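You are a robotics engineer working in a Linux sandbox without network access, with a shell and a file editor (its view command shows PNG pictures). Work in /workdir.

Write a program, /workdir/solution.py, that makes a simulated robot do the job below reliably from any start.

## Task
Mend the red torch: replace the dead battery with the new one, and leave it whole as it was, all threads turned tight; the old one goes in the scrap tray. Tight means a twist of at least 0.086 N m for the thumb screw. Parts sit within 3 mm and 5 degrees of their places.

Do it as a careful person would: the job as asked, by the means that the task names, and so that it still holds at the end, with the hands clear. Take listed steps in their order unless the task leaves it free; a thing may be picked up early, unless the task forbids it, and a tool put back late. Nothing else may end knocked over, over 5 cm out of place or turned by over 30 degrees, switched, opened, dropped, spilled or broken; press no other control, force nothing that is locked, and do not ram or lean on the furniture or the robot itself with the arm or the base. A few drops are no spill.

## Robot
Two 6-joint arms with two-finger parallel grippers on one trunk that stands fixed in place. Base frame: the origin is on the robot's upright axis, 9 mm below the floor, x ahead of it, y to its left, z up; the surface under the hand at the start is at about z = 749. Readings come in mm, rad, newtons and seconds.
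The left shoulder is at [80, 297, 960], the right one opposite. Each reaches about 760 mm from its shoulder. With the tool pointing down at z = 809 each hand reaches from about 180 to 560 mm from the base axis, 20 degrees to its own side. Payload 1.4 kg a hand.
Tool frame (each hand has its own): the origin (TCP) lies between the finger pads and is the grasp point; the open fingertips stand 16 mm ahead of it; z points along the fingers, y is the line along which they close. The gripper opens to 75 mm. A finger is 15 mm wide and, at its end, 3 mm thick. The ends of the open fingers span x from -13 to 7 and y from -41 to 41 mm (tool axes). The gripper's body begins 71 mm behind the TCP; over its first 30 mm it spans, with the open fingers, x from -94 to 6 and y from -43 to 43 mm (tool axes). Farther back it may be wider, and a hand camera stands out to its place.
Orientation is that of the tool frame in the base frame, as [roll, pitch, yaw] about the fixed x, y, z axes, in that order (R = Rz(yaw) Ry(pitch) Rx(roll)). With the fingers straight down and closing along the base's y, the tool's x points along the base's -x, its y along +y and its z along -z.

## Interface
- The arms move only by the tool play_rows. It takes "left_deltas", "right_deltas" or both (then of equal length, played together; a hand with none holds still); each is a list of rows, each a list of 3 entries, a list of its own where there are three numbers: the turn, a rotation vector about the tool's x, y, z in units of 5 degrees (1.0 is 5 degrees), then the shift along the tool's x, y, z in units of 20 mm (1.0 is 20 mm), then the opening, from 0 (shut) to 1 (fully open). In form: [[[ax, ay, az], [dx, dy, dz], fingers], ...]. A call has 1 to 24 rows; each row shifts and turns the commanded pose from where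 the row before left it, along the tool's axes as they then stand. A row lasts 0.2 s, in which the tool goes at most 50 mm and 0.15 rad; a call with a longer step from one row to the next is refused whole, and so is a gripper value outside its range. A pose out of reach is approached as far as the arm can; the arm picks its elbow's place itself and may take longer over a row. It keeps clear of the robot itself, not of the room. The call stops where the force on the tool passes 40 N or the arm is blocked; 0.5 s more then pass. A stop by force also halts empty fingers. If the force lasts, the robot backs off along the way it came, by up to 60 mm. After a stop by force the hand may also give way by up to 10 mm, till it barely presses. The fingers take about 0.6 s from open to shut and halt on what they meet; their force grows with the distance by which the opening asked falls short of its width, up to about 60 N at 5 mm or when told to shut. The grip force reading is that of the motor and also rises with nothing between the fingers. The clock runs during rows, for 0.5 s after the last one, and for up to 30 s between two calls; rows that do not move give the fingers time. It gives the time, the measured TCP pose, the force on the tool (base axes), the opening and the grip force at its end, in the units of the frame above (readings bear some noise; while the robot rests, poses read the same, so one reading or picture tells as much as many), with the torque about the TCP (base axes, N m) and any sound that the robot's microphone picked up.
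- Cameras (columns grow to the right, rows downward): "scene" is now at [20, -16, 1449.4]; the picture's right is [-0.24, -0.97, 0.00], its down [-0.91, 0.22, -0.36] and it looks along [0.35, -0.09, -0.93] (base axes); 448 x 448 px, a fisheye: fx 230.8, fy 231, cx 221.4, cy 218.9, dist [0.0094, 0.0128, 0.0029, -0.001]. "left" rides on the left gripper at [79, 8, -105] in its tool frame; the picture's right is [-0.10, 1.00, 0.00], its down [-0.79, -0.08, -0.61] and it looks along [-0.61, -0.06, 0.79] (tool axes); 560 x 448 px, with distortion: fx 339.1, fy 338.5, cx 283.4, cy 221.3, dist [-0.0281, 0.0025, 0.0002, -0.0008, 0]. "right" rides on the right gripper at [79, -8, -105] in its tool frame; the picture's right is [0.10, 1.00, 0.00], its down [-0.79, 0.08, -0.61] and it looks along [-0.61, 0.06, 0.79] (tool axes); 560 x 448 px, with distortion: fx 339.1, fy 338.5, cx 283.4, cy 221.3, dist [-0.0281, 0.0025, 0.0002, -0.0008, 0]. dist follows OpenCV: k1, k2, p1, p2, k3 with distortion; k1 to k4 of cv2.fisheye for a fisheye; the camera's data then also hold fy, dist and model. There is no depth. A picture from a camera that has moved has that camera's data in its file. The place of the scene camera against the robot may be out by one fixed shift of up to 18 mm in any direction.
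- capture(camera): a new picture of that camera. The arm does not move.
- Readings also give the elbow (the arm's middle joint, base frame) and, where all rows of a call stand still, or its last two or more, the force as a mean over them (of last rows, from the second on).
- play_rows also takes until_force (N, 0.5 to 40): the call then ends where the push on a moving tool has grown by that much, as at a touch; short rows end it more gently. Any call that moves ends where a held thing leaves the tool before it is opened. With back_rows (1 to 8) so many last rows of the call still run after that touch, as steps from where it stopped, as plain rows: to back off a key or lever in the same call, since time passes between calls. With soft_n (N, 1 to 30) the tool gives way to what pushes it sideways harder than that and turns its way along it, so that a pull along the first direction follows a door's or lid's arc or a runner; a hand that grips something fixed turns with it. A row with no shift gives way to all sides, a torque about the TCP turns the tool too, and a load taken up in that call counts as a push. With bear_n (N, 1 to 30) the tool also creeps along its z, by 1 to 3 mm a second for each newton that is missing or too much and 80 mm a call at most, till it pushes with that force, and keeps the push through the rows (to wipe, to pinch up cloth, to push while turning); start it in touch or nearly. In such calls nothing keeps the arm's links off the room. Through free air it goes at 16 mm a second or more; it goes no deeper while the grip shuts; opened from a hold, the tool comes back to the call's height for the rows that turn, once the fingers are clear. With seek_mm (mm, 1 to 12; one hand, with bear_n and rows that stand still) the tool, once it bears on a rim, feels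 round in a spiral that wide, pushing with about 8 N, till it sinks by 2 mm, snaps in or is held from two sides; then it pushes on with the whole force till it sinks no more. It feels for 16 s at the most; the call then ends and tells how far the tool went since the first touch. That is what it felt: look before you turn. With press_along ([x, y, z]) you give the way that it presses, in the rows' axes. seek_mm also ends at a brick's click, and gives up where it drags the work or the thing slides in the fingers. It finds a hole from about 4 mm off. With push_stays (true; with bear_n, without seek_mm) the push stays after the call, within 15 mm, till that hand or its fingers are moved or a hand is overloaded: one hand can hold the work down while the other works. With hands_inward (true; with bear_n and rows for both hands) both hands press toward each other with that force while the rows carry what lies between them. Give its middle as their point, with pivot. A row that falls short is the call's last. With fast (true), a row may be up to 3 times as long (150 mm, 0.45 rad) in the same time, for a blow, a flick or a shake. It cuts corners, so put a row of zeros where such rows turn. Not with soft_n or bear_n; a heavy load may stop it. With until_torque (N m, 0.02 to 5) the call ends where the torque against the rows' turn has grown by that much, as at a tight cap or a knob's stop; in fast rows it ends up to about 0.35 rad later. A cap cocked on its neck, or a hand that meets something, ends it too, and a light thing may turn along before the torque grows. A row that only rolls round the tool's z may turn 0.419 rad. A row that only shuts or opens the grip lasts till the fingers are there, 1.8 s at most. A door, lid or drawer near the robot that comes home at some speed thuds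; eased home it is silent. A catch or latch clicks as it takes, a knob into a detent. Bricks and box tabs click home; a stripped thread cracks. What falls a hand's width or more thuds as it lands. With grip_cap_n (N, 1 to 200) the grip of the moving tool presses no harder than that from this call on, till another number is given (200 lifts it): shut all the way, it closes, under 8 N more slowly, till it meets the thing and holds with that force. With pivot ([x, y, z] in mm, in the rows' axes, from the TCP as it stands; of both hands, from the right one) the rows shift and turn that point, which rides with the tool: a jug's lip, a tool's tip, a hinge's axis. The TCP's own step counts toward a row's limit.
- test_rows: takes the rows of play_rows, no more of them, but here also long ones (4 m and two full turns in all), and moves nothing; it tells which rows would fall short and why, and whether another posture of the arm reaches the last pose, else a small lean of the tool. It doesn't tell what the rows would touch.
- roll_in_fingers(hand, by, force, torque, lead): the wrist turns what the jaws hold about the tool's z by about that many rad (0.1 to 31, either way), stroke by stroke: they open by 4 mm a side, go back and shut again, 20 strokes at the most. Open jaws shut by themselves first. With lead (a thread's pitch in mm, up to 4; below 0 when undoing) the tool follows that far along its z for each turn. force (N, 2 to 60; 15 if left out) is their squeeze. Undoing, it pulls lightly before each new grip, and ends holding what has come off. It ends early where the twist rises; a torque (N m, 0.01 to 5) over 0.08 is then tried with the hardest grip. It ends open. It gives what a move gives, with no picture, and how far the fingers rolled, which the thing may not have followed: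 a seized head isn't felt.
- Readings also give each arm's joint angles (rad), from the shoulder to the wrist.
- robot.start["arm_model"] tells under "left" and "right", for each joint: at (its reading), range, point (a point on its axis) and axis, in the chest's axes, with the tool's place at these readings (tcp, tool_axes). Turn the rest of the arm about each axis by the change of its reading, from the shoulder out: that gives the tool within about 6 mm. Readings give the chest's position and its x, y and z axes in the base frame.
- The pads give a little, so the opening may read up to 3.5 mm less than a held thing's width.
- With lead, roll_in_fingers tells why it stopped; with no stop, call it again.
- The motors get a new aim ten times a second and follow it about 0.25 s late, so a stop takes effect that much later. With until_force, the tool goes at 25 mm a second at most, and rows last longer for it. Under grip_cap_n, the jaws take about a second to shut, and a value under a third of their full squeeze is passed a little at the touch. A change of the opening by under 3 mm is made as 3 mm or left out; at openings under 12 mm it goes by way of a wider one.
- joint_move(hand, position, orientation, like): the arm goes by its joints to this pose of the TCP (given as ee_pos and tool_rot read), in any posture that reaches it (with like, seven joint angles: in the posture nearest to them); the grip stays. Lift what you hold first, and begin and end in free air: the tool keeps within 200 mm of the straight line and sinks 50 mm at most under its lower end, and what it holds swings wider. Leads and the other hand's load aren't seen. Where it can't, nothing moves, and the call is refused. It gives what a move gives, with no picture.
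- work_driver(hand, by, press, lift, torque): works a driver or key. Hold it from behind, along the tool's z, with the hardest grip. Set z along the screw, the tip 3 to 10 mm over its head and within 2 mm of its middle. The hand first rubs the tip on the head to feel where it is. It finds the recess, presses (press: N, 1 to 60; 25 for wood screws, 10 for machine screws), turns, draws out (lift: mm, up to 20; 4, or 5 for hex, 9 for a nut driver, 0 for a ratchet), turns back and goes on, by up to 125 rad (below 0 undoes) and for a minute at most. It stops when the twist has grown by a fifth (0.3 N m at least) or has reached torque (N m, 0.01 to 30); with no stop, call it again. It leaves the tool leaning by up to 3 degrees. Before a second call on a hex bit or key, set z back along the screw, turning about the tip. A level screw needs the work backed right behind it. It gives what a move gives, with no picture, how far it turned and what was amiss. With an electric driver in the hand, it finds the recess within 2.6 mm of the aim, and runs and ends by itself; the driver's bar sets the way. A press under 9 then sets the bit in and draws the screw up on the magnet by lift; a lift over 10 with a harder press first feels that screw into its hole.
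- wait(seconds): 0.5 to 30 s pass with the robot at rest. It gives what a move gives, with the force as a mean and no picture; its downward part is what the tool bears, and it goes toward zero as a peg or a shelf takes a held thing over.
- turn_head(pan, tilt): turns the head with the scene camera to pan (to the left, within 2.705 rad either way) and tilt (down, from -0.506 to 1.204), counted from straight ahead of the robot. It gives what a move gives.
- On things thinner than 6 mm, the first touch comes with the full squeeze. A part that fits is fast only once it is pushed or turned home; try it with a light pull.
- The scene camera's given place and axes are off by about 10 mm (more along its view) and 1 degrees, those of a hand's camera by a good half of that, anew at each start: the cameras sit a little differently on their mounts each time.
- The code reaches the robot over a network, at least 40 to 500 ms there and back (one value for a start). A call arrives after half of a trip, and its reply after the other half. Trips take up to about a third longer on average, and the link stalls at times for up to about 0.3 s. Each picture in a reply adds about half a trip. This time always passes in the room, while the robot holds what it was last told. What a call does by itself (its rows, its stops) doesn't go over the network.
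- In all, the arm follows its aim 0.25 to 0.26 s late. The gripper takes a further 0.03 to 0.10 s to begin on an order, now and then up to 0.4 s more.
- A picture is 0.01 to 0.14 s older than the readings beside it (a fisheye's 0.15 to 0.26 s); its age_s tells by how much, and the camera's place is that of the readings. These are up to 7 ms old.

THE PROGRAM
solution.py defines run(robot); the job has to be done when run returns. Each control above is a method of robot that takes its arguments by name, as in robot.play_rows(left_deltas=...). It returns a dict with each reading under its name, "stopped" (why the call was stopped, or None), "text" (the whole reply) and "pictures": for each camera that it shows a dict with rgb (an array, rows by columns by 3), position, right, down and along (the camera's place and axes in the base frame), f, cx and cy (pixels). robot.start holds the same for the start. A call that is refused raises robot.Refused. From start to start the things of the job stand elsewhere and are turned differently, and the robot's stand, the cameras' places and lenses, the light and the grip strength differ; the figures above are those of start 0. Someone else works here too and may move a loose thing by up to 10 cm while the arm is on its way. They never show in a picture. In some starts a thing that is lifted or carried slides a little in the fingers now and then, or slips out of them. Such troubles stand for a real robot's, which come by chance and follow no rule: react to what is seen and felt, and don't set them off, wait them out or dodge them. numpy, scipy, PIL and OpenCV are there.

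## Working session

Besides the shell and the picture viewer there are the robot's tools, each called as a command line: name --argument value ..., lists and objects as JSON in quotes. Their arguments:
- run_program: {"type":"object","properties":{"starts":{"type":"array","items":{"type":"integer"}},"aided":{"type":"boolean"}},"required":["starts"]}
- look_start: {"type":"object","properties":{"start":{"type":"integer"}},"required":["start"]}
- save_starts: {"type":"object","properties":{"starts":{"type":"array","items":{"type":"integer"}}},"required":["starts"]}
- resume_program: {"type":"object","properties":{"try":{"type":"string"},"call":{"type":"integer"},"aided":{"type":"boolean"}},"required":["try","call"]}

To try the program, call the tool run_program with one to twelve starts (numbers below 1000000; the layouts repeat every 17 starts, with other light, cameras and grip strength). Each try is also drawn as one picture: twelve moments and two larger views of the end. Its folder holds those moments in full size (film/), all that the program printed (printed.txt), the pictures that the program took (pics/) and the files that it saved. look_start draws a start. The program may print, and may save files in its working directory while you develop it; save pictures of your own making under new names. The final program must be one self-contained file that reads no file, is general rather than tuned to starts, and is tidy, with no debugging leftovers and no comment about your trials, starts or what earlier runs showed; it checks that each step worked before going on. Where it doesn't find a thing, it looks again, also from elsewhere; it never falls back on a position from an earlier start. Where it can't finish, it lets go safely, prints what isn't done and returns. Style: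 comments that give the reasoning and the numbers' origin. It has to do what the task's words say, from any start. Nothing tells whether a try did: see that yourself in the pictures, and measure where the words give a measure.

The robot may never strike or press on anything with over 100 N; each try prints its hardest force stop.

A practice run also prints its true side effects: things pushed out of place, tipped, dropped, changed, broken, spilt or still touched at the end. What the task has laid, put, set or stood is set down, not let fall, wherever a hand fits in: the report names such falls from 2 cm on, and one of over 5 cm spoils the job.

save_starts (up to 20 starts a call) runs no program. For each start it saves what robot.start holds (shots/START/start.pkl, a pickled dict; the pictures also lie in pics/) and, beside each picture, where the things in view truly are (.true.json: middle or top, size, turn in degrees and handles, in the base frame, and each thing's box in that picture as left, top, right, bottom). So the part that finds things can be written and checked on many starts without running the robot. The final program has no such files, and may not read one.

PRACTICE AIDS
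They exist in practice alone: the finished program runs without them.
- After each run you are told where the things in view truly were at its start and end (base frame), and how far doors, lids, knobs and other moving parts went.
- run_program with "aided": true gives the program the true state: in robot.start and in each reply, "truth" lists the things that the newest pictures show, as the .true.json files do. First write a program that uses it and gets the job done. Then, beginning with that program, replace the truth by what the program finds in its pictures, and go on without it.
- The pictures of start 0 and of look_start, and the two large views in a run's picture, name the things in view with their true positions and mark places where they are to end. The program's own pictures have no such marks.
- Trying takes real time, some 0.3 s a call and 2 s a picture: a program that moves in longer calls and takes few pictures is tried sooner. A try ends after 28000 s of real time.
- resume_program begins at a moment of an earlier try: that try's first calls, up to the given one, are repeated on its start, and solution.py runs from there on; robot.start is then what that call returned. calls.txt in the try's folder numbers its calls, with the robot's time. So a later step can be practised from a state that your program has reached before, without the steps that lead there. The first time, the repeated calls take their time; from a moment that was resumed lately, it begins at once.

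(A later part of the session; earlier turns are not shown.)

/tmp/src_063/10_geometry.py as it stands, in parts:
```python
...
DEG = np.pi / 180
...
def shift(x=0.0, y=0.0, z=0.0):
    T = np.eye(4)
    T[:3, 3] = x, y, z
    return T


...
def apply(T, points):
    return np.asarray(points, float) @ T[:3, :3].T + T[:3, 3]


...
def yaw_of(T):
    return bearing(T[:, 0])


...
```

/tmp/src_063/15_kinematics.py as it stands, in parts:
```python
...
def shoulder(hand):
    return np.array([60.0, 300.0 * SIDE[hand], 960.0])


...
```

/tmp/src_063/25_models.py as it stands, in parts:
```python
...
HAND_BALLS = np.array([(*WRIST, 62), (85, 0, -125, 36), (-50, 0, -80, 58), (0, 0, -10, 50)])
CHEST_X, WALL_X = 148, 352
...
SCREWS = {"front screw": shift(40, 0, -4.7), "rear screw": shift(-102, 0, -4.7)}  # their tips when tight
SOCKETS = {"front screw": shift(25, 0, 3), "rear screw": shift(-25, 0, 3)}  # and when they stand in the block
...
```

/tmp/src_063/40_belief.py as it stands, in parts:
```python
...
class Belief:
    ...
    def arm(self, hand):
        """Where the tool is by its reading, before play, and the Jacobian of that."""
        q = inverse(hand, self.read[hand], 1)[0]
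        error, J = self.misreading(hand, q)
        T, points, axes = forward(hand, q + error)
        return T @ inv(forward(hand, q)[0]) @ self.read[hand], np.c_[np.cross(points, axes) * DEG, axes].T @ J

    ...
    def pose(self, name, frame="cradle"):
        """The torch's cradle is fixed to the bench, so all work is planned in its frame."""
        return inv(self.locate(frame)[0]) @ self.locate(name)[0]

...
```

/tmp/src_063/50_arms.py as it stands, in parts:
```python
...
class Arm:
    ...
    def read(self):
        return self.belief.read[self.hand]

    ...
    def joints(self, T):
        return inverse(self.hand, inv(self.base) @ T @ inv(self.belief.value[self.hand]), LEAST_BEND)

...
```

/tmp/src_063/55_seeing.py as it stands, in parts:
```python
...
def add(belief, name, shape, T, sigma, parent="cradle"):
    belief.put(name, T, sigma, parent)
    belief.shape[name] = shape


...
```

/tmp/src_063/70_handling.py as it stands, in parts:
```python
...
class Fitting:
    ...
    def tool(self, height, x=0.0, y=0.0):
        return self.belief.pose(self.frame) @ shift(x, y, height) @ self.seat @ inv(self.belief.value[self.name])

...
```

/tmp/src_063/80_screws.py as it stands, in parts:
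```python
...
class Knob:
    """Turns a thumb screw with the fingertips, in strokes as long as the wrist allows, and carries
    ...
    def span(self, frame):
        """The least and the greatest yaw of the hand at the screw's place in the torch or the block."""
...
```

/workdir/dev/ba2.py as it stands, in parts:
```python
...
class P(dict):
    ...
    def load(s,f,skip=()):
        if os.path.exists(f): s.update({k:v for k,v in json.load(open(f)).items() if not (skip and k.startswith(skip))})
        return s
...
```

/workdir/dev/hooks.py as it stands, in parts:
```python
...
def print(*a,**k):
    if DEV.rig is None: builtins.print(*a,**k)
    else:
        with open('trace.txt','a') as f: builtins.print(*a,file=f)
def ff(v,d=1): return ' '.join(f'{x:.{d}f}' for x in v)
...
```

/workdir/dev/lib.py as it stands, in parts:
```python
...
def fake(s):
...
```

```bash
cd /workdir && cat src/40_belief.py; cat dev/hooks.py; cat dev/q.py dev/sm.sh dev/tr.sh
```

```text
# ---------------------------------------------------------------------------------------------
# What the robot believes: one Kalman filter over its own errors and the poses of the things
# ---------------------------------------------------------------------------------------------

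def adjoint(T):
    """Carries a small motion (mm, degrees) from the frame T to the frame that T is given in."""
    A = np.zeros((6, 6))
    A[:3, :3] = A[3:, 3:] = T[:3, :3]
    A[:3, 3:] = np.cross(T[:3, 3], T[:3, :3].T).T * DEG
    return A


def spread(mm, degrees):
    return np.r_[np.broadcast_to(mm, 3), np.broadcast_to(degrees, 3)].astype(float)


class Belief:
    """A tree of frames with one joint covariance. A hand's frame hangs on its arm, whose true
    joint angles are the read ones plus an offset, a sag under the hand's weight and a trim that
    shifts the tool. Every picture therefore also calibrates the arm that took it."""

    PLAY = spread(0.6, 0.18)  # what that arm model leaves over: backlash and reading noise

    def __init__(self):
        self.value, self.parent, self.index, self.shape = {}, {}, {}, {}
        self.cov = np.zeros((0, 0))
        self.read, self.opening, self.load = {}, {}, dict.fromkeys(SIDE, 0.0)
        self.put("cradle", np.eye(4), spread(0, 0))
        for hand in SIDE:
            self.put(hand + " offsets", np.zeros(6), [0.7, 0.7, 0.8, 3.2, 3, 3])
            self.put(hand + " sag", np.array([0, 0.05, 0.2, 0.65, 1, 0]), [0, 0.08, 0.1, 0.2, 0.6, 0])
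            self.put(hand + " trim", np.array([4.0, 0, 3, 0, 0, 0]), spread(6, 0))
            self.put(hand, np.eye(4), self.PLAY)
            self.put(hand + " camera", camera_mount(hand), spread([3.5, 3.5, 6], 0.35), hand)
            # The trim about cancels the offsets where the tool points down straight ahead.
            tie, trim = np.eye(len(self.cov)), self.index[hand + " trim"].start
            tie[trim:trim + 3, self.index[hand + " offsets"]] = -jacobian(hand, [0, 15, 100, 65, 90, 0])[:3]
            self.cov = tie @ self.cov @ tie.T

    def put(self, name, value, sigma, parent=None):
        """Forgets all about a frame and starts it anew."""
        if name not in self.index:
            self.index[name] = slice(len(self.cov), len(self.cov) + 6)
            self.cov = np.pad(self.cov, (0, 6))
        self.value[name], self.parent[name] = value, parent
        self.cov[self.index[name]] = self.cov[:, self.index[name]] = 0
        self.loosen(name, sigma)

    def loosen(self, name, sigma, about=np.eye(4)):
        """Makes a frame less certain, along and round the axes of 'about', which is given in it."""
        i = self.index[name]
        self.cov[i, i] += adjoint(about) @ np.diag(np.square(sigma) + 1e-6) @ adjoint(about).T

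    def attach(self, name, parent, sigma):
        self.put(name, self.pose(name, parent), sigma, parent)

    def take_reading(self, hand, T, opening):
        step = to_vector(inv(self.read.get(hand, T)) @ T)
        way = norm(step[:3]) + 3 * norm(step[3:])
        if way > 0.05:
            # The play found at one place holds less the farther the hand goes from there.
            kept, i = 0.85 * np.exp(-way / 120), self.index[hand]
            self.value[hand] = from_vector(kept * to_vector(self.value[hand]))
            self.cov[i] *= kept
            self.cov[:, i] *= kept
            self.loosen(hand, self.PLAY * np.sqrt(1 - kept ** 2))
        self.read[hand], self.opening[hand] = T, opening

    def burden(self, hand, q):
        """The joints' torques from the hand's weight, some 13 N just below the wrist, and its load."""
        return -13 * torques(hand, q, WRIST + 35 * UP)[:, 2] - self.load[hand] * torques(hand, q, TIP * UP)[:, 2]

    def misreading(self, hand, q):
        """True less read joint angles, and how that changes with the filter's state."""
        trim = np.linalg.solve(jacobian(hand, q), np.diag([1.0, 1, 1, 0, 0, 0]))
        error, J = trim @ self.value[hand + " trim"], np.zeros((6, len(self.cov)))
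        # Toward full stretch the trim fades, as it moves no joint by more than 10 degrees.
        k = np.abs(error).argmax()
        if abs(error[k]) > 10:
            fade = 10 / abs(error[k])
            error, trim = fade * error, fade * (trim - np.outer(error / error[k], trim[k]))
        J[:, self.index[hand + " trim"]] = trim
        for term, slope in ((" offsets", np.eye(6)), (" sag", np.diag(self.burden(hand, q)))):
            error += slope @ self.value[hand + term]
            J[:, self.index[hand + term]] = slope
        return error, J

    def arm(self, hand):
        """Where the tool is by its reading, before play, and the Jacobian of that."""
        q = inverse(hand, self.read[hand], 1)[0]
        error, J = self.misreading(hand, q)
        T, points, axes = forward(hand, q + error)
        return T @ inv(forward(hand, q)[0]) @ self.read[hand], np.c_[np.cross(points, axes) * DEG, axes].T @ J

    def locate(self, name):
        """A frame's pose in the base frame, and how it moves there with the filter's state."""
        if name is None:
            return np.eye(4), np.zeros((6, len(self.cov)))
        T, J = self.arm(name) if name in SIDE else self.locate(self.parent[name])
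        T = T @ self.value[name]
        J[:, self.index[name]] = adjoint(T)
        return T, J

    def pose(self, name, frame="cradle"):
        """The torch's cradle is fixed to the bench, so all work is planned in its frame."""
        return inv(self.locate(frame)[0]) @ self.locate(name)[0]

    def relative(self, name, frame):
        """The pose in another frame, and its Jacobian in the thing's own axes."""
        (T, J), (F, JF) = self.locate(name), self.locate(frame)
        return inv(F) @ T, adjoint(inv(T)) @ (J - JF)

    def sigma(self, name, frame):
        J = self.relative(name, frame)[1]
        return np.sqrt(np.diag(J @ self.cov @ J.T))

    def rides_on(self, name, carriers):
        return name is not None and (name in carriers or self.rides_on(self.parent[name], carriers))

    def skin(self, name, frame):
        """Points on a thing and on all that rides on it."""
        return np.vstack([apply(self.pose(other, frame), shape.skin)
                          for other, shape in self.shape.items() if self.rides_on(other, [name])])

    def scene(self, view, without=()):
        """The hands and the things, but for those named, each with its pose seen from 'view'."""
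        shapes = {**self.shape, **{hand: gripper(hand, round(self.opening[hand]), False) for hand in SIDE}}
        return [(shape, inv(view) @ self.pose(name)) for name, shape in shapes.items() if name not in without]

    def fit(self, picture, names, enough=0.45, shapes=None, near=None):
        """Fits the named things to a picture, from the poses 'near' if given. Returns the share
        of their edges that it shows, and learns from it only if that is enough."""
        shapes = shapes or [self.shape[name] for name in names]
        poses, jacobians = zip(*(self.relative(name, picture.camera) for name in names))
        # Only the things' poses before the camera are searched. The rest of the state follows
        # by its correlation with them.
        J = np.vstack(jacobians)
        root = np.linalg.cholesky(J @ self.cov @ J.T + 1e-6 * np.eye(len(J)))

        def whitened(goals):
            rest = [to_vector(inv(self.pose(name, picture.camera)) @ T) for name, T in zip(names, goals)]
            return np.linalg.solve(root.T @ root + 0.01 * np.eye(len(J)), root.T @ np.concatenate(rest))

        match = Match(picture, shapes, poses, root, self.scene(self.pose(picture.camera), names), near and whitened(near))
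        share = match.share * (ramp(match.filling(), 0.3, 0.6) if len(names) == 1 and match.share else 1)
        dev_fit(self, picture, names, match, root @ match.z, share, enough)  #DEV
        if share >= enough:
            gain = np.linalg.solve(root, J @ self.cov).T
            self.cov = self.cov - gain @ (np.eye(len(J)) - np.linalg.inv(match.information)) @ gain.T
            self.cov = (self.cov + self.cov.T) / 2
            self.correct(gain @ match.z)
            # A large correction is not quite linear: a second step lands on the fitted poses.
            self.correct(gain @ whitened(match.poses))
        return share

    def refit(self, picture, name, guesses, sigma, about=np.eye(4), enough=0.5):
        """Fits a thing from several guesses at its pose in its parent's frame, and keeps the best."""
        parent, old = self.parent[name], (self.value[name], self.cov.copy())

        def share(guess, enough=np.inf):
            self.put(name, guess, spread(0.1, 0.1), parent)
            self.loosen(name, sigma, about)
            return self.fit(picture, [name], enough)

        if share(max(guesses, key=share), enough) >= enough:
            return True
        self.value[name], self.cov = old
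        return False

    def correct(self, step):
        for name, i in self.index.items():
            old = self.value[name]
            self.value[name] = old + step[i] if old.ndim == 1 else old @ from_vector(step[i])


def try_pose(picture, shape, T, doubt, others):
    """Matches a shape from a first guess T, which has the spread 'doubt'. Returns a score and the pose."""
    match = Match(picture, [shape], [T], np.diag(doubt), others)
    T = match.poses[0]
    # A few edges fit anywhere, so a shape that is mostly hidden counts for less.
    whole = len(Edges(picture, shape, T, [(shape, T)]))
    shown = picture.shows(picture.project(apply(T, shape.skin))).mean() * match.count / (whole + 1)
    return match.share * ramp(match.filling(), 0.45, 0.8) * ramp(shown, 0.1, 0.6), T


def detect(picture, view, shape, region, others, doubt, count):
    """Scores and poses before the camera of a shape that lies on a plane."""
    return [try_pose(picture, shape, view @ T, doubt, others)
            for T in likely_places(picture, view, shape, region, others, count)]


def ranked(matches):
    return sorted(matches, key=lambda match: -match[0])
# development hooks
import pickle, os, base64, zlib, traceback, time
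np.set_printoptions(precision=2, suppress=True, linewidth=200)
class DEV:
    log=[]; n=0; verbose=True; truth={}; snaps={}; draw=True; out='.'; t0=time.time(); torch=None; rig=None
import builtins
def print(*a,**k):
    if DEV.rig is None: builtins.print(*a,**k)
    else:
        with open('trace.txt','a') as f: builtins.print(*a,file=f)
def ff(v,d=1): return ' '.join(f'{x:.{d}f}' for x in v)
def dev_truth(reply):
    for t in reply.get('truth') or []:
        if 'centre' in t: DEV.truth[t['name']]=t
    if DEV.torch is None and 'case cover' in DEV.truth:
        t=DEV.truth['case cover'];DEV.torch=shift(*t['centre'][:2],t['foot_top_z'][0])@turn('z',t['yaw'])@shift(0,-14.5,-40)
def dev_state(b):
    d=dict(b.__dict__);d['shape']={n:[k for k,v in globals().items() if v is s][0] for n,s in b.shape.items()}
    return pickle.dumps(d)
def dev_restore(b,blob):
    d=pickle.loads(blob);d['shape']={n:globals().get(k,SCREW) for n,k in d['shape'].items()};b.__dict__.update(d)
def dev_call(rig,control,k,o):
    DEV.n+=1;dev_truth(o);o=dict(o);o['n']=DEV.n
    o['pictures']={c:{a:(None if a=='rgb' else v) for a,v in p.items()}|{'key':p['rgb'][200,200:208].tobytes()} for c,p in (o.get('pictures') or {}).items()}
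    if control=='capture': o['belief']=zlib.compress(dev_state(rig.belief))
    else: o['arms']={a.hand:(a.command,a.lag,a.pose) for a in rig.arms}
    DEV.log.append((control,k,o))
    if control=='capture' or not DEV.verbose: return
    for h in [h for h in SIDE if h+'_deltas' in k or k.get('hand')==h] or ['left']:
        a=getattr(rig,h);T=a.pose;R=a.base[:3,:3];r=rig.readings
        e=Rotation.from_matrix((T@turn('y',180))[:3,:3]).as_euler('ZYX',degrees=True)*[1,-1,1]
        extra={a:b for a,b in o.items() if not a.startswith(('left','right','chest','head','clock','text','pictures','truth','stopped in','stops so','arms')) and b is not None and a!='n'}
        opt=' '.join(f'{a}={b}' for a,b in k.items() if not a.endswith('deltas') and a!='hand')
        print(f"{DEV.n} t{r['clock']:.0f} {h[0].upper()}{len(k.get(h+'_deltas',[])) or control} {opt} tip[{ff(apply(T,TIP*UP))}] r[{ff(e)}] push[{ff(a.push)}] Mz{r[h+'_moment'][2]} o{r[h+'_opening']} g{r[h+'_grip_force']:.0f}",extra or '')
def dev_spot(name,L):
    if DEV.verbose: print('   spot',name,'; '.join(f'{s:.2f} [{ff(T[:3,3],0)} {yaw_of(T):.0f} l{lean_of(T):.0f}]' for s,T in L[:3]))
def dev_fit(b,pic,names,m,d,share,enough):
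    found,poses,z=m.found,m.poses,m.z
    if enough>1: return
    if m.count<8:
        if DEV.verbose: print("   fit: not in view",names[0])
        return
    if DEV.verbose: print(f"   fit {DEV.n}{pic.camera[0]} {share:.2f}{'' if share>=enough else ' NO'} z{norm(z):.1f}",'; '.join(f"{n} {e.agreement(T):.2f}/{len(e)}"+(f" [{ff(x)}]" if i==0 else '') for i,(n,e,T,x) in enumerate(zip(names,found,poses,d.reshape(-1,6)))))
    if not DEV.draw: return
    s=2
    if not hasattr(pic,'im'): pic.im=cv2.resize(np.clip(255*(np.maximum(pic.rgb[...,::-1],0)/255.)**.8,0,255).astype(np.uint8),None,fx=s,fy=s,interpolation=cv2.INTER_CUBIC);pic.n=DEV.n
    for E,T in zip(found,poses):
        if not len(E): continue
        r,t,_=E.residuals(T,2.);u=(pic.project(apply(T,E.points))+.5)*s-.5
        for a,m,c in zip(u,r,t):
            cv2.circle(pic.im,tuple(np.rint(a*16).astype(int)),16,(255,0,255) if share<enough else (0,255,0) if abs(m)<.6 and c>.12 else (0,255,255) if abs(m)<1.2 and c>.12 else (255,128,0),-1,cv2.LINE_AA,4)
    cv2.imwrite(f'{DEV.out}/fit_{pic.n:04d}.jpg',pic.im[::-1,::-1],[cv2.IMWRITE_JPEG_QUALITY,80])
def dev_save():
    pickle.dump(DEV.log,open('log.pkl','wb'));pickle.dump(DEV.snaps,open('snaps.pkl','wb'))
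def dev_snap(tag=''):
    rig=DEV.rig
    if rig is None: return
    print('== SNAP',DEV.n,tag,f'({time.time()-DEV.t0:.0f} s)')
    if DEV.n in DEV.snaps: return
    DEV.snaps[DEV.n]=zlib.compress(pickle.dumps((dev_state(rig.belief),{h:{k:v for k,v in getattr(rig,h).__dict__.items() if k not in('rig','belief')} for h in SIDE},rig.readings|{'pictures':{}},DEV.torch,rig.bench.__dict__|{'lost':rig.lost})))
def dev_resume(rig,resume):
    st,arms,readings,DEV.torch,rig.bench.__dict__=pickle.loads(zlib.decompress(base64.b64decode(resume[1])));DEV.n=resume[0]
    dev_restore(rig.belief,st);rig.lost=rig.bench.__dict__.pop('lost',set())
    for a in rig.arms: a.__dict__.update(arms[a.hand]);a.held_width=a.held_width or a.held and PARTS[a.held].width
def dev_say(*a): print('   >',*[ff(x) if isinstance(x,np.ndarray) and x.ndim==1 else ff(to_vector(x)) if isinstance(x,np.ndarray) else round(float(x),2) if isinstance(x,(float,np.floating)) else x for x in a])
def dev_true(*names):
    if DEV.rig is None: return
    for t in DEV.rig.readings.get('truth') or []:
        if 'centre' in t and any(n in t['name'] for n in names):
            T=inv(DEV.torch)@shift(*t['centre']);print('    true',t['name'],ff(T[:3,3]),'yaw',round(wrap(t.get('yaw',0)-yaw_of(DEV.torch))),'tilt',t.get('tilt'),ff(np.array(t.get('foot_top_z',[0,0]))-DEV.torch[2,3],0))
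def dev_trouble(e,tries):
    builtins.print(DEV.n,str(e).split(';')[0][-60:]);print('   > at',' < '.join(f.name for f in traceback.extract_tb(e.__traceback__)[:0:-1]));dev_snap('trouble')
    if tries>=3 and 'left the tool' not in str(e): raise RuntimeError('too many')
def dev_step(what):
    dev_snap(str([s[0] for s in STEPS].index(what)+1)+' '+' '.join(what.split()[2:]))
def run(robot):
    rig=DEV.rig=Rig(robot);DEV.log.append(('start',{},dict(robot.start)))
    try:
        DEV.step=0
        if RESUME and robot.start['clock']>1:
            r=min(RESUME,key=lambda r:sum(norm(np.array(pickle.loads(zlib.decompress(base64.b64decode(r[1])))[2][k])-robot.start[k]) for k in('left_ee_pos','right_ee_pos')))
            dev_resume(rig,r);DEV.step=r[2];dev_snap(f'{DEV.step} resumed')
        dev_truth(robot.start)
        main(rig,rig.belief,rig.left,rig.right)
    except Exception as e: builtins.print("FAILED",repr(e));print(' < '.join(f'{f.name}:{f.lineno}' for f in traceback.extract_tb(e.__traceback__)[::-1]))
    finally: dev_snap('end');dev_save()
exec(open('/workdir/dev/lib.py').read())
def show(run,a,b,h='left'):
    for n,k,o in pickle.load(open(rundir(run)+'/log.pkl','rb')):
        if n=='play_rows' and a<=o['n']<=b:
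            c,lag,pose=o['arms'][h];q=inverse(h,c)
            T=shift(*o[h+'_ee_pos']);T[:3,:3]=Rotation.from_euler('xyz',o[h+'_tool_rot']).as_matrix()
            print(o['n'],'cmd',ff(q[0]),round(float(q[1]),1),'| read',ff(inverse(h,T)[0]),'| lag',ff(lag))
            if 'reach' in o['text']: print([l for l in o['text'].split('\n') if 'reach' in l])
show(sys.argv[1],int(sys.argv[2]),int(sys.argv[3]),*sys.argv[4:])
#!/bin/bash
# summary of a trace: sm.sh 049_0 [from] [to]
d=/workdir/runs/${1%_*}_start${1#*_}
awk -v a=${2:-0} -v b=${3:-99999} '/^[0-9]+ t/{n=$1} /^   fit [0-9]/{n=$2+0} n>=a&&n<=b' $d/trace.txt | grep -E '^   >|SNAP|NO z|stopped|heard|^    true|^[A-Z]' | grep -v -E '> plan|> hover|> depth|^Traceback' | sed -E "s/^   > //; s/^    true/T/; s/== SNAP/#/; s/ \([0-9]+ s\)//; s/ t[0-9]+ .*push/ push/; s/ Mz.*\{/ /; s/; the commanded.*//; s/^   fit ([0-9]+[lr] [0-9.]+) NO z[0-9.]+ ([a-z ]+) .*/NO \1 \2/" | cut -c1-${W:-100} | tr '\n' '|'; echo
#!/bin/bash
# tr.sh 031_0 from to [width]
d=/workdir/runs/${1%_*}_start${1#*_}
awk -v a=$2 -v b=$3 '/^[0-9]+ t/{n=$1} /^   fit [0-9]/{n=$2+0} n>=a&&n<=b' $d/trace.txt | sed -E 's/; (front|rear) screw [0-9.]+\/[0-9]+//g; s/; the commanded pose.*//; s/grip_cap_n/cap/; s/ Mz-?0\.0[0-9]?//' | cut -c1-${4:-170}
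```

```bash
cd /workdir && python3 - <<'E'
import pickle,json
s=pickle.load(open('shots/0/start.pkl','rb'))
m=s['arm_model']['left']
print(json.dumps(m,default=lambda o:o.tolist())[:1800])
E
grep -h -o "would meet[^.;]*" runs/*/calls.txt runs/*/trace.txt 2>/dev/null | sort | uniq -c; grep -l "robot's body" runs/*/trace.txt
```

```text
{"at": [0.17087, 0.0925, 0.00017, 1.5886, 1.46189, 1.56765, 0.17296], "range": [[-2.58309, 3.01942], [-1.53589, 2.05949], [0.0, 0.0], [0.03491, 3.05433], [-1.53589, 1.53589], [0.03491, 3.10669], [-2.05949, 2.05949]], "point": [[60.0, 300.0, -40.9], [79.7, 296.6, 0.0], [79.7, 296.6, 0.0], [103.7, 292.4, 262.9], [350.2, 249.9, 295.6], [389.0, 243.2, 221.5], [350.0, 249.9, 186.3]], "axis": [[0.0, 0.0, -1.0], [0.17, 0.9854, 0.0], [0.0, 0.0, 0.0], [0.17, 0.9854, 0.0], [0.17, 0.9854, 0.0], [0.9854, -0.17, -0.0013], [0.0018, 0.0029, 1.0]], "slides": [false, false, false, false, false, false, false], "tcp": [305.8, 249.4, 55.3], "tool_axes": [[-1.0, -0.0021, 0.0018], [-0.0021, 1.0, -0.0029], [-0.0018, -0.0029, -1.0]]}
```

```bash
cd /workdir && dev/tr.sh 063_15 128 150 190; python3 dev/q.py 063_15 132 148; cat > /tmp/meet.py <<'E'
exec(open('/workdir/dev/lib.py').read())
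for d in sorted(glob.glob('/workdir/runs/0[4-6]*')):
    try: L=pickle.load(open(d+'/log.pkl','rb'))
    except Exception: continue
    for n,k,o in L:
        if n=='play_rows' and 'meet' in o['text']:
            h='left' if 'left_deltas' in k else 'right'
            t=[l for l in o['text'].split('\n') if 'meet' in l][0]
            if 'other' in t: continue
            print(d[-12:],o['n'],h,ff(np.array(o[h+'_joint angles'])/DEG,0),o[h+'_ee_pos'],t[:170])
E
python3 /tmp/meet.py
```

```text
128 t186 L24  tip[-184.5 95.5 90.9] r[30.9 31.4 -0.1] push[0.5 0.3 -0.8] o16.6 g25 
   fit 129l 0.85 z4.0 cradle 0.62/146 [-3.7 -0.3 -3.9 0.1 0.6 0.3]; block 0.99/107; body 0.90/50; cover 0.88/144; clip 0.94/31
   fit 129l 0.83 z2.2 front screw 0.83/107 [0.1 0.1 0.7 1.3 0.8 -0.0]
130 t187 L2  tip[-185.3 95.0 72.6] r[31.0 32.9 -0.3] push[0.1 0.3 -0.5] o16.6 g25 
131 t188 L1  tip[-184.8 94.5 72.8] r[30.9 33.0 -0.2] push[0.1 0.3 -0.5] o16.6 g25 
132 t189 L1  tip[-184.8 94.6 72.9] r[31.0 33.0 -0.3] push[0.2 0.4 -0.5] o16.6 g25 
133 t189 L1  tip[-184.5 96.6 72.7] r[31.1 33.2 0.3] push[-0.2 -0.5 0.4] o16.6 g25 
   fit 134l 0.87 z2.6 cradle 0.62/136 [-0.9 0.8 -2.0 0.1 0.3 0.1]; block 1.00/143; body 0.91/43; cover 0.88/136; clip 0.89/31
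   fit 134l 0.82 z1.0 front screw 0.82/108 [-0.2 0.3 -0.1 0.7 0.5 0.0]
135 t190 L1  tip[-183.5 95.0 71.5] r[30.9 34.1 0.1] push[0.2 0.0 -0.5] o16.6 g25 
136 t191 L1  tip[-184.7 95.3 70.9] r[30.9 34.0 0.1] push[-0.1 -0.2 -0.1] o16.6 g25 
137 t192 L1  tip[-183.7 94.5 70.1] r[31.1 33.8 -0.4] push[-0.6 -0.1 0.9] o16.6 g26 
138 t193 L1  tip[-184.3 94.9 70.5] r[30.6 33.8 0.5] push[0.1 -0.4 0.2] o16.6 g25 
   > hover -0.1 0.4 29.1 0.3 -0.3 -0.1
139 t194 L5  tip[-174.9 100.3 67.3] r[31.0 36.3 -0.1] push[0.4 0.3 -2.7] o16.6 g25 
   > down 25.86
140 t200 L24  tip[-182.0 96.1 66.1] r[30.8 34.8 0.1] push[0.1 -0.1 -1.0] o16.6 g25 
141 t201 L1  tip[-179.3 98.1 64.0] r[30.9 35.2 0.0] push[0.7 0.3 -2.3] o16.6 g25 
   > rubbed 22.62
142 t201 L1  tip[-183.9 95.2 71.4] r[30.8 33.8 -0.0] push[-1.0 -0.6 1.9] o16.6 g25 
143 t202 L1  tip[-183.7 96.1 72.9] r[31.0 33.9 -0.0] push[-0.3 -0.2 0.5] o16.6 g25 
144 t203 L1  tip[-183.4 95.6 72.9] r[30.9 33.9 -0.0] push[-0.3 -0.2 0.5] o16.6 g25 
145 t204 L1  tip[-184.6 95.1 72.9] r[30.9 33.9 -0.0] push[0.0 -0.0 -0.1] o16.6 g25 
   fit 146l 0.83 z1.5 cradle 0.61/134 [-0.4 0.2 -0.9 0.1 0.2 0.0]; block 0.91/147; body 0.91/44; cover 0.84/140; clip 0.94/30
   fit 146l 0.54 NO z1.7 front screw 0.54/109 [-0.5 0.6 -0.5 0.3 0.3 0.0]
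   fit 146l 0.85 z2.5 front screw 0.85/110 [-5.7 8.0 2.3 7.8 5.7 0.3]
147 t207 L8  tip[-143.4 119.6 27.7] r[30.2 61.8 0.4] push[63.1 38.5 -47.4] o16.9 g23 {'stopped': 'stopped in row 6 (left hand): the force on the tool passed its limit at 168 N (the readings 
Trying to take the front screw out: the left arm stopped in row 6 (left hand): the force on the tool passed its limit at 168 N (the readings are from after the stop)
   > at play < drive < follow < move < settle < enter < insert < remove_screw
== SNAP 147 trouble (261 s)
   > front screw left 32 -50.53 69.47
148 t208 L2  tip[-146.3 119.0 23.5] r[30.5 60.8 0.2] push[37.9 23.0 -24.0] o16.9 g23 {'stopped': 'stopped in row 2 (left hand): the force on the tool passed its limit at 52 N (the readings a
Trying to take the front screw out: the left arm stopped in row 2 (left hand): the force on the tool passed its limit at 52 N (the readings are from after the stop)
   > at play < drive < follow < move < travel < go < enter < insert < empty_hand < free_hands < recover
== SNAP 148 trouble (262 s)
   > front screw left 32 -50.53 69.47
149 t209 L2  tip[-146.6 118.9 23.4] r[30.8 60.8 -0.1] push[34.7 21.1 -20.9] o16.9 g23 {'stopped': 'stopped in row 2 (left hand): the force on the tool passed its limit at 52 N (the readings 
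Trying to take the front screw out: the left arm stopped in row 2 (left hand): the force on the tool passed its limit at 52 N (the readings are from after the stop)
   > at play < drive < follow < move < travel < go < enter < insert < empty_hand < free_hands < recover
== SNAP 149 trouble (263 s)
   > front screw left 32 -50.53 69.47
150 t210 L2  tip[-146.7 118.7 23.1] r[30.8 60.7 -0.2] push[36.7 22.1 -22.7] o16.9 g23 {'stopped': 'stopped in row 2 (left hand): the force on the tool passed its limit at 49 N (the readings 
Trying to take the front screw out: the left arm stopped in row 2 (left hand): the force on the tool passed its limit at 49 N (the readings are from after the stop)
   > at play < drive < follow < move < travel < go < enter < insert < empty_hand < free_hands < recover
== SNAP 150 trouble (264 s)
dev_trouble:2358 < attempt:2267 < work:2273 < main:2373 < run:2369
== SNAP 150 end (264 s)
132 cmd 10.0 8.9 138.0 -3.1 91.1 0.4 274.6 | read 9.6 8.8 137.9 -2.4 90.5 0.1 | lag -0.1 0.1 -0.2 0.4 -0.2 -0.1
133 cmd 10.0 9.0 137.9 -3.1 91.2 0.5 274.1 | read 9.8 8.9 137.9 -2.7 91.2 0.3 | lag -0.2 0.0 -0.2 0.5 -0.3 -0.1
135 cmd 10.1 9.1 139.1 -4.9 91.0 0.2 279.1 | read 10.0 8.9 138.9 -4.4 91.2 0.3 | lag -0.1 0.1 -0.1 0.4 -0.1 -0.1
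136 cmd 9.8 9.2 139.0 -4.8 90.9 0.1 278.8 | read 9.9 8.9 139.2 -4.6 91.2 0.2 | lag -0.1 0.0 -0.1 0.3 -0.0 -0.0
137 cmd 9.9 9.3 138.7 -4.5 90.8 0.4 277.4 | read 9.8 9.2 138.8 -4.4 90.7 0.3 | lag -0.1 -0.1 -0.0 0.2 0.0 -0.0
138 cmd 10.0 8.7 138.9 -4.7 91.2 0.1 278.2 | read 10.1 9.1 138.9 -4.3 91.4 0.2 | lag -0.1 0.0 -0.0 0.2 -0.1 -0.0
139 cmd 9.7 11.6 140.0 -8.0 90.6 0.3 282.7 | read 9.8 10.7 139.4 -9.0 90.9 0.2 | lag 0.0 0.0 -0.0 0.2 0.1 -0.0
140 cmd 9.7 10.5 139.4 -6.5 90.6 0.1 280.2 | read 9.9 10.0 139.7 -7.1 91.0 0.2 | lag 0.0 0.0 -0.0 0.2 0.1 -0.0
141 cmd 9.7 11.5 140.0 -8.1 90.6 0.3 282.8 | read 9.9 10.8 139.7 -8.3 91.0 0.2 | lag 0.0 0.0 -0.0 0.2 0.1 -0.0
142 cmd 9.7 8.3 138.5 -3.9 90.6 0.3 276.7 | read 9.8 9.0 138.7 -4.1 90.8 0.1 | lag 0.0 0.0 -0.0 0.2 0.1 -0.0
143 cmd 9.6 8.1 138.8 -3.8 90.6 0.4 277.6 | read 9.8 8.7 138.6 -3.9 90.9 0.2 | lag 0.1 0.2 -0.0 0.1 0.1 -0.1
144 cmd 9.8 8.1 138.9 -4.1 90.5 0.4 278.1 | read 9.8 8.7 138.6 -3.9 90.9 0.2 | lag 0.0 0.2 -0.1 0.1 0.1 -0.1
145 cmd 9.7 8.0 138.9 -4.0 90.5 0.5 278.3 | read 9.8 8.5 138.8 -3.9 90.8 0.2 | lag 0.0 0.3 -0.1 0.0 0.1 -0.1
147 cmd 10.1 64.0 150.0 -88.0 91.7 -1.1 323.5 | read 10.0 35.8 154.4 -74.3 91.3 -0.7 | lag 0.1 0.2 -0.1 -0.0 0.1 -0.1
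148 cmd 9.7 49.5 149.9 -88.0 91.0 -1.2 323.1 | read 9.8 36.1 154.4 -73.7 91.2 -0.6 | lag 0.1 0.2 -0.1 -0.0 0.1 -0.1
s/063_start0 185 left 17 -76 0 153 58 87 -61 [208.5, 286.3, 953.7] left hand out of reach, approached as far as the arm can: row 7 (row 7: the arm would meet the robot's body; short by 23.0 mm and 0.07 rad)
s/063_start0 188 left 15 -47 0 140 60 85 -17 [201.4, 260.8, 954.4] left hand out of reach, approached as far as the arm can: row 8 (row 8: the arm would meet the robot's body; short by 6.0 mm and 0.122 rad)
/063_start14 314 left 14 6 0 147 32 136 66 [256.3, 344.2, 817.2] left hand out of reach, approached as far as the arm can: row 6 (row 6: the arm would meet the robot's body; short by 5.0 mm and 0.105 rad)
/063_start14 317 left 10 -2 0 141 45 123 19 [231.8, 349.2, 860.7] left hand out of reach, approached as far as the arm can: row 8 (row 8: the arm would meet the robot's body; short by 2.0 mm and 0.105 rad)
s/063_start3 290 left 20 1 0 149 40 94 -103 [235.7, 294.1, 806.0] left hand out of reach, approached as far as the arm can: row 13 (row 13: the arm would meet the robot's body; short by 2.0 mm and 0.07 rad)
s/063_start3 293 left 20 -0 0 149 41 94 -106 [234.0, 294.7, 809.7] left hand out of reach, approached as far as the arm can: row 3 (row 3: the arm would meet the robot's body; short by 3.0 mm and 0.0 rad)
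s/063_start3 296 left 20 -0 0 149 41 94 -106 [234.3, 293.4, 809.8] left hand out of reach, approached as far as the arm can: row 3 (row 3: the arm would meet the robot's body; short by 4.0 mm and 0.0 rad)
s/063_start3 299 left 20 0 0 149 41 94 -106 [234.9, 294.8, 809.4] left hand out of reach, approached as far as the arm can: row 3 (row 3: the arm would meet the robot's body; short by 3.0 mm and 0.0 rad)
```

```bash
cd /workdir && cat > /tmp/meet2.py <<'E'
exec(open('/workdir/dev/lib.py').read())
rows=[]
for d in sorted(glob.glob('/workdir/runs/0[3-6]*')):
    try: L=pickle.load(open(d+'/log.pkl','rb'))
    except Exception: continue
    for n,k,o in L:
        if n=='play_rows':
            h='left' if 'left_deltas' in k else 'right'
            T=shift(*o[h+'_ee_pos']);T[:3,:3]=Rotation.from_euler('xyz',o[h+'_tool_rot']).as_matrix()
            B=apply(T,HAND_BALLS[:,:3]);g=B[:,0]-CHEST_X-HAND_BALLS[:,3]
            bad="robot's body" in o['text'] or 'itself' in o['text']
            q=np.array(o[h+'_joint angles'])/DEG
            rows.append((g.min(),bad,d[-12:],o['n'] if 'n' in o else 0,h,ff(q,0),ff(g,0),ff(B[g.argmin()],0),q[3]))
for r in rows:
    if r[1]: print(r[2:8])
print()
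seen=set()
for r in sorted(rows)[:150]:
    if not r[1] and r[2] not in seen: seen.add(r[2]);print(r[2:8])
print();seen=set()
for r in sorted(rows,key=lambda r:-r[8])[:120]:
    if not r[1] and r[2] not in seen: seen.add(r[2]);print(r[2:8])
E
python3 /tmp/meet2.py; cat /tmp/t1.py
```

```text
('s/063_start0', 185, 'left', '17 -76 0 153 58 87 -61', '-111 -62 -49 4', '99 288 1087')
('s/063_start0', 188, 'left', '15 -47 0 140 60 85 -17', '-46 -98 -1 -1', '86 328 1026')
('/063_start14', 314, 'left', '14 6 0 147 32 136 66', '51 5 70 57', '189 213 851')
('/063_start14', 317, 'left', '10 -2 0 141 45 123 19', '58 -42 72 33', '142 273 955')
('s/063_start3', 290, 'left', '20 1 0 149 40 94 -103', '24 116 13 39', '219 242 883')
('s/063_start3', 293, 'left', '20 -0 0 149 41 94 -106', '22 118 10 37', '216 244 887')
('s/063_start3', 296, 'left', '20 -0 0 149 41 94 -106', '22 120 10 38', '216 243 887')
('s/063_start3', 299, 'left', '20 0 0 149 41 94 -106', '23 119 11 38', '217 244 887')

('s/058_start5', 39, 'left', '95 41 0 63 65 89 1', '-188 -155 -187 -178', '22 -158 1084')
('/058_start11', 41, 'left', '92 39 0 70 48 92 2', '-164 -138 -158 -148', '46 -166 1076')
('s/063_start0', 186, 'left', '16 -74 0 149 59 87 -61', '-112 -63 -48 6', '98 289 1105')
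('s/049_start8', 4, 'right', '65 35 0 61 80 88 43', '34 -61 43 4', '123 42 1091')
('s/047_start8', 4, 'right', '65 36 0 60 81 88 43', '34 -60 43 4', '124 43 1092')
('s/058_start3', 47, 'right', '-59 -5 0 106 65 90 -3', '-15 -53 4 -6', '131 -434 1093')
('s/058_start2', 22, 'left', '-56 -9 0 111 55 89 -6', '-4 -46 24 18', '138 438 1073')
('s/030_start5', 13, 'left', '27 -8 0 120 69 89 36', '58 -45 65 22', '139 174 1072')
('s/054_start5', 13, 'left', '27 -8 0 120 69 89 36', '58 -44 66 22', '140 173 1073')
('s/059_start5', 15, 'left', '27 -8 0 120 69 89 36', '59 -44 66 23', '140 173 1074')
('/063_start14', 318, 'left', '10 -2 0 141 45 123 19', '58 -42 72 33', '142 273 955')
('s/054_start9', 4, 'right', '61 35 0 64 82 90 41', '56 -40 65 25', '144 24 1083')
('s/054_start1', 235, 'right', '75 45 0 92 -5 127 -60', '-29 90 35 118', '181 158 965')
('/058_start12', 46, 'left', '-51 -4 0 109 61 90 -2', '22 -29 44 31', '155 424 1076')
('/058_start13', 22, 'left', '-51 -4 0 110 59 88 -3', '23 -28 47 36', '156 427 1067')
('/058_start10', 33, 'left', '-49 -3 0 107 63 91 -0', '31 -22 50 35', '162 419 1081')
('s/049_start0', 245, 'right', '72 34 0 109 -18 114 -74', '-21 119 33 118', '189 103 975')
('s/054_start7', 13, 'left', '41 8 0 102 68 87 40', '85 -18 94 51', '166 98 1079')
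('s/047_start0', 4, 'right', '60 39 0 53 78 91 41', '73 -18 92 60', '166 53 1084')
('s/032_start0', 164, 'right', '72 33 0 110 -18 113 -74', '-18 123 35 121', '192 99 978')
('s/054_start0', 4, 'right', '60 39 0 52 78 91 41', '74 -17 92 60', '167 53 1083')
('s/058_start6', 34, 'left', '-50 -2 0 107 61 89 1', '29 -16 51 41', '168 426 1077')
('s/059_start6', 278, 'left', '65 22 0 123 16 145 -21', '-10 21 66 120', '200 -1 967')
('s/031_start0', 4, 'right', '60 56 0 23 89 91 41', '90 1 110 80', '185 85 1082')
('s/030_start0', 4, 'right', '60 55 0 24 88 91 41', '90 1 110 80', '185 85 1080')
('/063_start10', 282, 'right', '63 22 0 129 -13 132 -54', '1 85 75 149', '211 2 963')
('s/059_start2', 19, 'left', '-28 -11 0 112 56 90 -4', '71 2 109 99', '186 377 1077')
('s/054_start3', 4, 'right', '57 46 0 42 87 90 40', '99 4 113 77', '188 52 1089')
('s/059_start3', 6, 'right', '57 46 0 41 88 90 40', '99 4 113 77', '188 52 1090')
('s/063_start3', 6, 'right', '57 47 0 41 88 90 40', '99 5 113 77', '189 52 1090')
('s/063_start1', 6, 'right', '58 50 0 36 87 88 40', '104 8 117 79', '192 65 1079')
('/031_start10', 4, 'right', '44 22 0 82 79 90 41', '114 10 121 77', '194 -53 1094')
('/030_start10', 4, 'right', '44 22 0 82 79 90 41', '115 11 122 77', '195 -53 1094')
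('s/054_start6', 268, 'right', '58 18 0 141 -36 100 -83', '13 156 62 147', '223 -37 965')
('/063_start13', 274, 'right', '-26 -5 0 111 59 88 -5', '92 13 123 104', '197 -377 1068')
('/063_start11', 264, 'left', '-26 -6 0 111 59 91 -1', '89 13 120 102', '197 371 1072')
('/054_start10', 4, 'right', '43 22 0 81 79 90 41', '118 14 125 80', '198 -53 1093')

('/063_start15', 150, 'left', '10 36 0 155 -74 91 -1', '102 107 185 232', '312 257 888')
('s/063_start0', 184, 'left', '18 -16 0 151 -43 87 -61', '76 177 159 247', '286 229 1081')
('s/057_start8', 307, 'right', '-1 45 0 150 -87 45 67', '120 81 188 208', '265 -189 841')
('/063_start14', 311, 'left', '18 22 0 150 14 145 101', '44 67 65 83', '254 235 896')
('s/063_start3', 294, 'left', '20 -0 0 149 41 94 -106', '21 118 9 37', '215 244 887')
('s/031_start2', 176, 'left', '9 10 0 149 9 85 -63', '72 69 93 99', '253 383 877')
('s/063_start1', 383, 'left', '12 17 0 147 17 92 113', '65 114 66 82', '275 253 919')
('s/049_start8', 201, 'left', '21 17 0 147 21 89 -52', '52 36 51 38', '220 345 884')
('s/059_start2', 134, 'left', '9 9 0 145 -16 92 1', '119 77 185 202', '261 269 854')
('s/059_start5', 196, 'left', '-10 18 0 145 18 89 42', '78 23 84 61', '207 237 882')
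('s/054_start5', 198, 'left', '-10 18 0 144 20 89 41', '81 26 87 63', '210 240 886')
('s/060_start6', 474, 'right', '35 14 0 142 -34 85 88', '96 65 159 180', '249 -6 960')
('s/049_start0', 220, 'left', '20 17 0 142 20 89 -28', '80 21 89 66', '205 310 886')
('s/059_start6', 305, 'left', '-24 28 0 141 28 35 -110', '56 71 76 90', '266 393 891')
exec(open('/workdir/dev/lib.py').read())
def dev_say(*a): pass
for s in range(17):
    rig=fake(s);b=rig.belief;r=[]
    for name, goals, care in (("dead battery", tray_places(b), 1), ("new battery", [b.pose("body") @ BATTERY_SEAT], 8)):
        try: r.append(len(plan(rig,name,goals,care,['cover'])))
        except Trouble as e: r.append(e)
    print(s,r,end='; ')
```

```bash
cd /workdir && cat > /tmp/t2.py <<'E'
exec(open('/workdir/dev/lib.py').read())
for s in range(17):
    rig=fake(s);b=rig.belief
    print(s,'L',ff(rig.left.shoulder,0),'R',ff(rig.right.shoulder[:2],0),'yaw',round(yaw_of(rig.left.base)),end=' ')
    for n in SCREWS:
        import io,contextlib
        f=io.StringIO()
        with contextlib.redirect_stdout(f): k=Knob(rig,n)
        sp=k.span('block');T=k.tool(b.pose('block')@SOCKETS[n],sp.mean())
        print('|',k.arm.hand,k.lean,round(k.high-k.low),round(np.ptp(sp)),ff(k.arm.joints(T)[0],0),end=' ')
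    print()
E
python3 /tmp/t2.py; for s in 0 1 3 10 11 13 14; do grep -h -E '> plan' runs/063_start$s/trace.txt | sed -E "s/np.int64//g; s/   > plan //; s/[(),']//g" | awk '!s[$1$2]++' | tr '\n' '|'; echo; done
```

```text
0 L -346 -197 211 R 120 -574 yaw 51 | left 0 232 232 -10 33 103 44 90 -0 | left 0 232 232 -18 29 110 41 90 -0 
1 L -372 -195 228 R 67 -604 yaw 47 | left 0 232 232 -10 37 101 42 90 0 | left 0 232 232 -18 33 108 39 90 0 
2 L -481 -103 216 R -87 -556 yaw 41 | left 32 128 192 7 16 136 -4 90 0 | left 0 232 232 2 31 109 41 90 0 
3 L -392 -154 214 R 10 -600 yaw 42 | left 15 216 216 -8 20 125 21 90 -0 | left 0 232 232 -16 26 115 39 90 -0 
4 L -468 -131 218 R -37 -548 yaw 46 | left 32 136 192 8 17 135 -4 90 -0 | left 0 232 232 2 32 106 41 90 0 
5 L -330 -114 224 R 56 -573 yaw 40 | left 0 232 232 -15 21 126 33 90 -0 | left 0 232 88 -32 15 136 30 90 41 
6 L -476 -106 223 R -37 -515 yaw 47 | left 32 136 192 12 17 137 -6 90 -0 | left 0 232 232 7 31 110 39 90 0 
7 L -421 -84 216 R 4 -508 yaw 45 | left 15 216 216 8 15 132 18 90 0 | left 0 232 232 1 20 125 35 90 0 
8 L -351 -91 222 R 66 -523 yaw 44 | left 0 232 232 -4 20 127 33 90 -0 | left 0 232 76 -20 13 137 30 90 35 
9 L -367 -124 229 R 100 -501 yaw 51 | left 0 232 232 1 27 119 34 90 -0 | left 0 232 232 -8 22 126 32 90 -0 
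10 L -426 -334 220 R 171 -397 yaw 84 | right 40 184 80 42 58 68 14 90 0 | left 15 216 216 18 47 80 38 90 -0 
11 L -388 -207 225 R 72 -593 yaw 50 | left 15 216 216 -6 28 115 22 90 -0 | left 0 232 232 -13 36 103 42 90 0 
12 L -468 -132 220 R -37 -549 yaw 46 | left 32 136 192 7 18 135 -5 90 -0 | left 0 232 232 2 33 106 41 90 0 
13 L -465 -94 230 R -64 -539 yaw 42 | left 24 144 208 8 19 133 4 90 0 | left 0 232 232 3 29 115 36 90 -0 
14 L -424 -130 221 R -22 -576 yaw 42 | left 15 200 216 -1 21 124 20 90 -0 | left 0 232 232 -8 27 115 37 90 -0 
15 L -494 -83 225 R -116 -549 yaw 39 | left 40 136 68 -3 25 126 13 53 -65 | left 0 232 232 5 31 110 39 90 0 
16 L -401 -106 217 R -32 -579 yaw 38 | left 15 216 216 -5 15 132 18 90 -0 | left 0 232 232 -12 21 124 35 90 0 
dead battery left 0 0 0 0 0 39 20 -130 0 right 0 0 0  21 196 -126 0|new battery right 180 32 0 -10 0 10 40 -150 0 left 0 0 0  39 -34 0 0|cover left 0 0 0 0 0 35 -220 -70 -30|lamp left 0 0 0 0 0 31 -200 10 0|keeper left 0 0 0 0 0 41 -180 -70 0|clip left 0 0 0 0 0 36 -34 64 -1|
dead battery left 0 0 0 0 0 36 40 -130 0 right 0 0 0  29 196 -125 0|new battery right 180 48 0 0 0 22 40 -150 0 left 0 0 0  35 -34 0 -0|cover left 0 0 0 0 0 31 -160 -90 150|lamp left 0 0 0 0 0 28 -300 30 30|keeper left 0 0 0 0 0 40 -180 30 0|clip left 0 0 0 0 0 31 -36 62 0|
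dead battery left 0 0 0 0 0 35 40 -130 0 right 0 0 0  31 197 -126 180|new battery left 0 24 0 0 0 14 20 -150 0 left 0 0 0  35 -34 0 0|cover left 0 0 0 0 0 29 -40 -150 0|lamp left 0 0 0 0 0 26 -200 10 0|keeper left 0 0 0 0 0 38 -200 -70 0|
dead battery left 0 12 0 0 0 14 40 -130 0 right 180 0 0  29 198 -126 0|new battery right 180 28 0 0 0 18 40 -130 0 left 0 12 0  27 -34 0 -0|cover left 0 20 0 0 0 15 -200 -110 -30|lamp left 0 20 0 0 0 15 -320 50 0|keeper left 0 0 0 0 0 6 -200 30 -30|clip left 0 24 0 0 0 9 -35 63 -0|
dead battery left 0 0 0 0 0 35 20 -150 0 right 0 0 0  26 196 -125 0|new battery right 0 56 0 0 0 1 20 -150 30 left 0 0 0  39 -34 0 -0|cover left 0 0 0 0 0 28 -180 -70 120|lamp left 0 0 0 0 0 23 -320 70 0|keeper left 0 0 0 0 0 38 -60 -90 0|clip left 0 0 0 0 0 26 -36 62 0|
dead battery left 0 0 0 0 0 27 20 -130 60 right 0 4 0  43 199 -126 0|new battery left 0 56 24 -20 0 9 20 -130 60 left 0 0 0  19 -34 0 -0|cover left 0 4 0 0 0 21 -40 -150 0|lamp left 0 4 0 0 0 10 -200 10 0|keeper left 0 0 0 0 0 32 -200 -70 0|clip left 0 0 0 0 0 19 -29 63 -0|
dead battery left 0 0 0 0 0 33 20 -130 0 right 0 4 0  34 197 -126 0|new battery left 180 56 0 -10 0 6 20 -150 -120 left 0 0 0  5 -34 0 -0|cover left 0 0 0 0 0 26 -40 -150 0|lamp left 0 0 0 0 0 23 -200 10 0|keeper left 0 0 0 0 0 37 -200 -70 0|clip left 0 0 0 0 0 29 -35 62 -0|
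```

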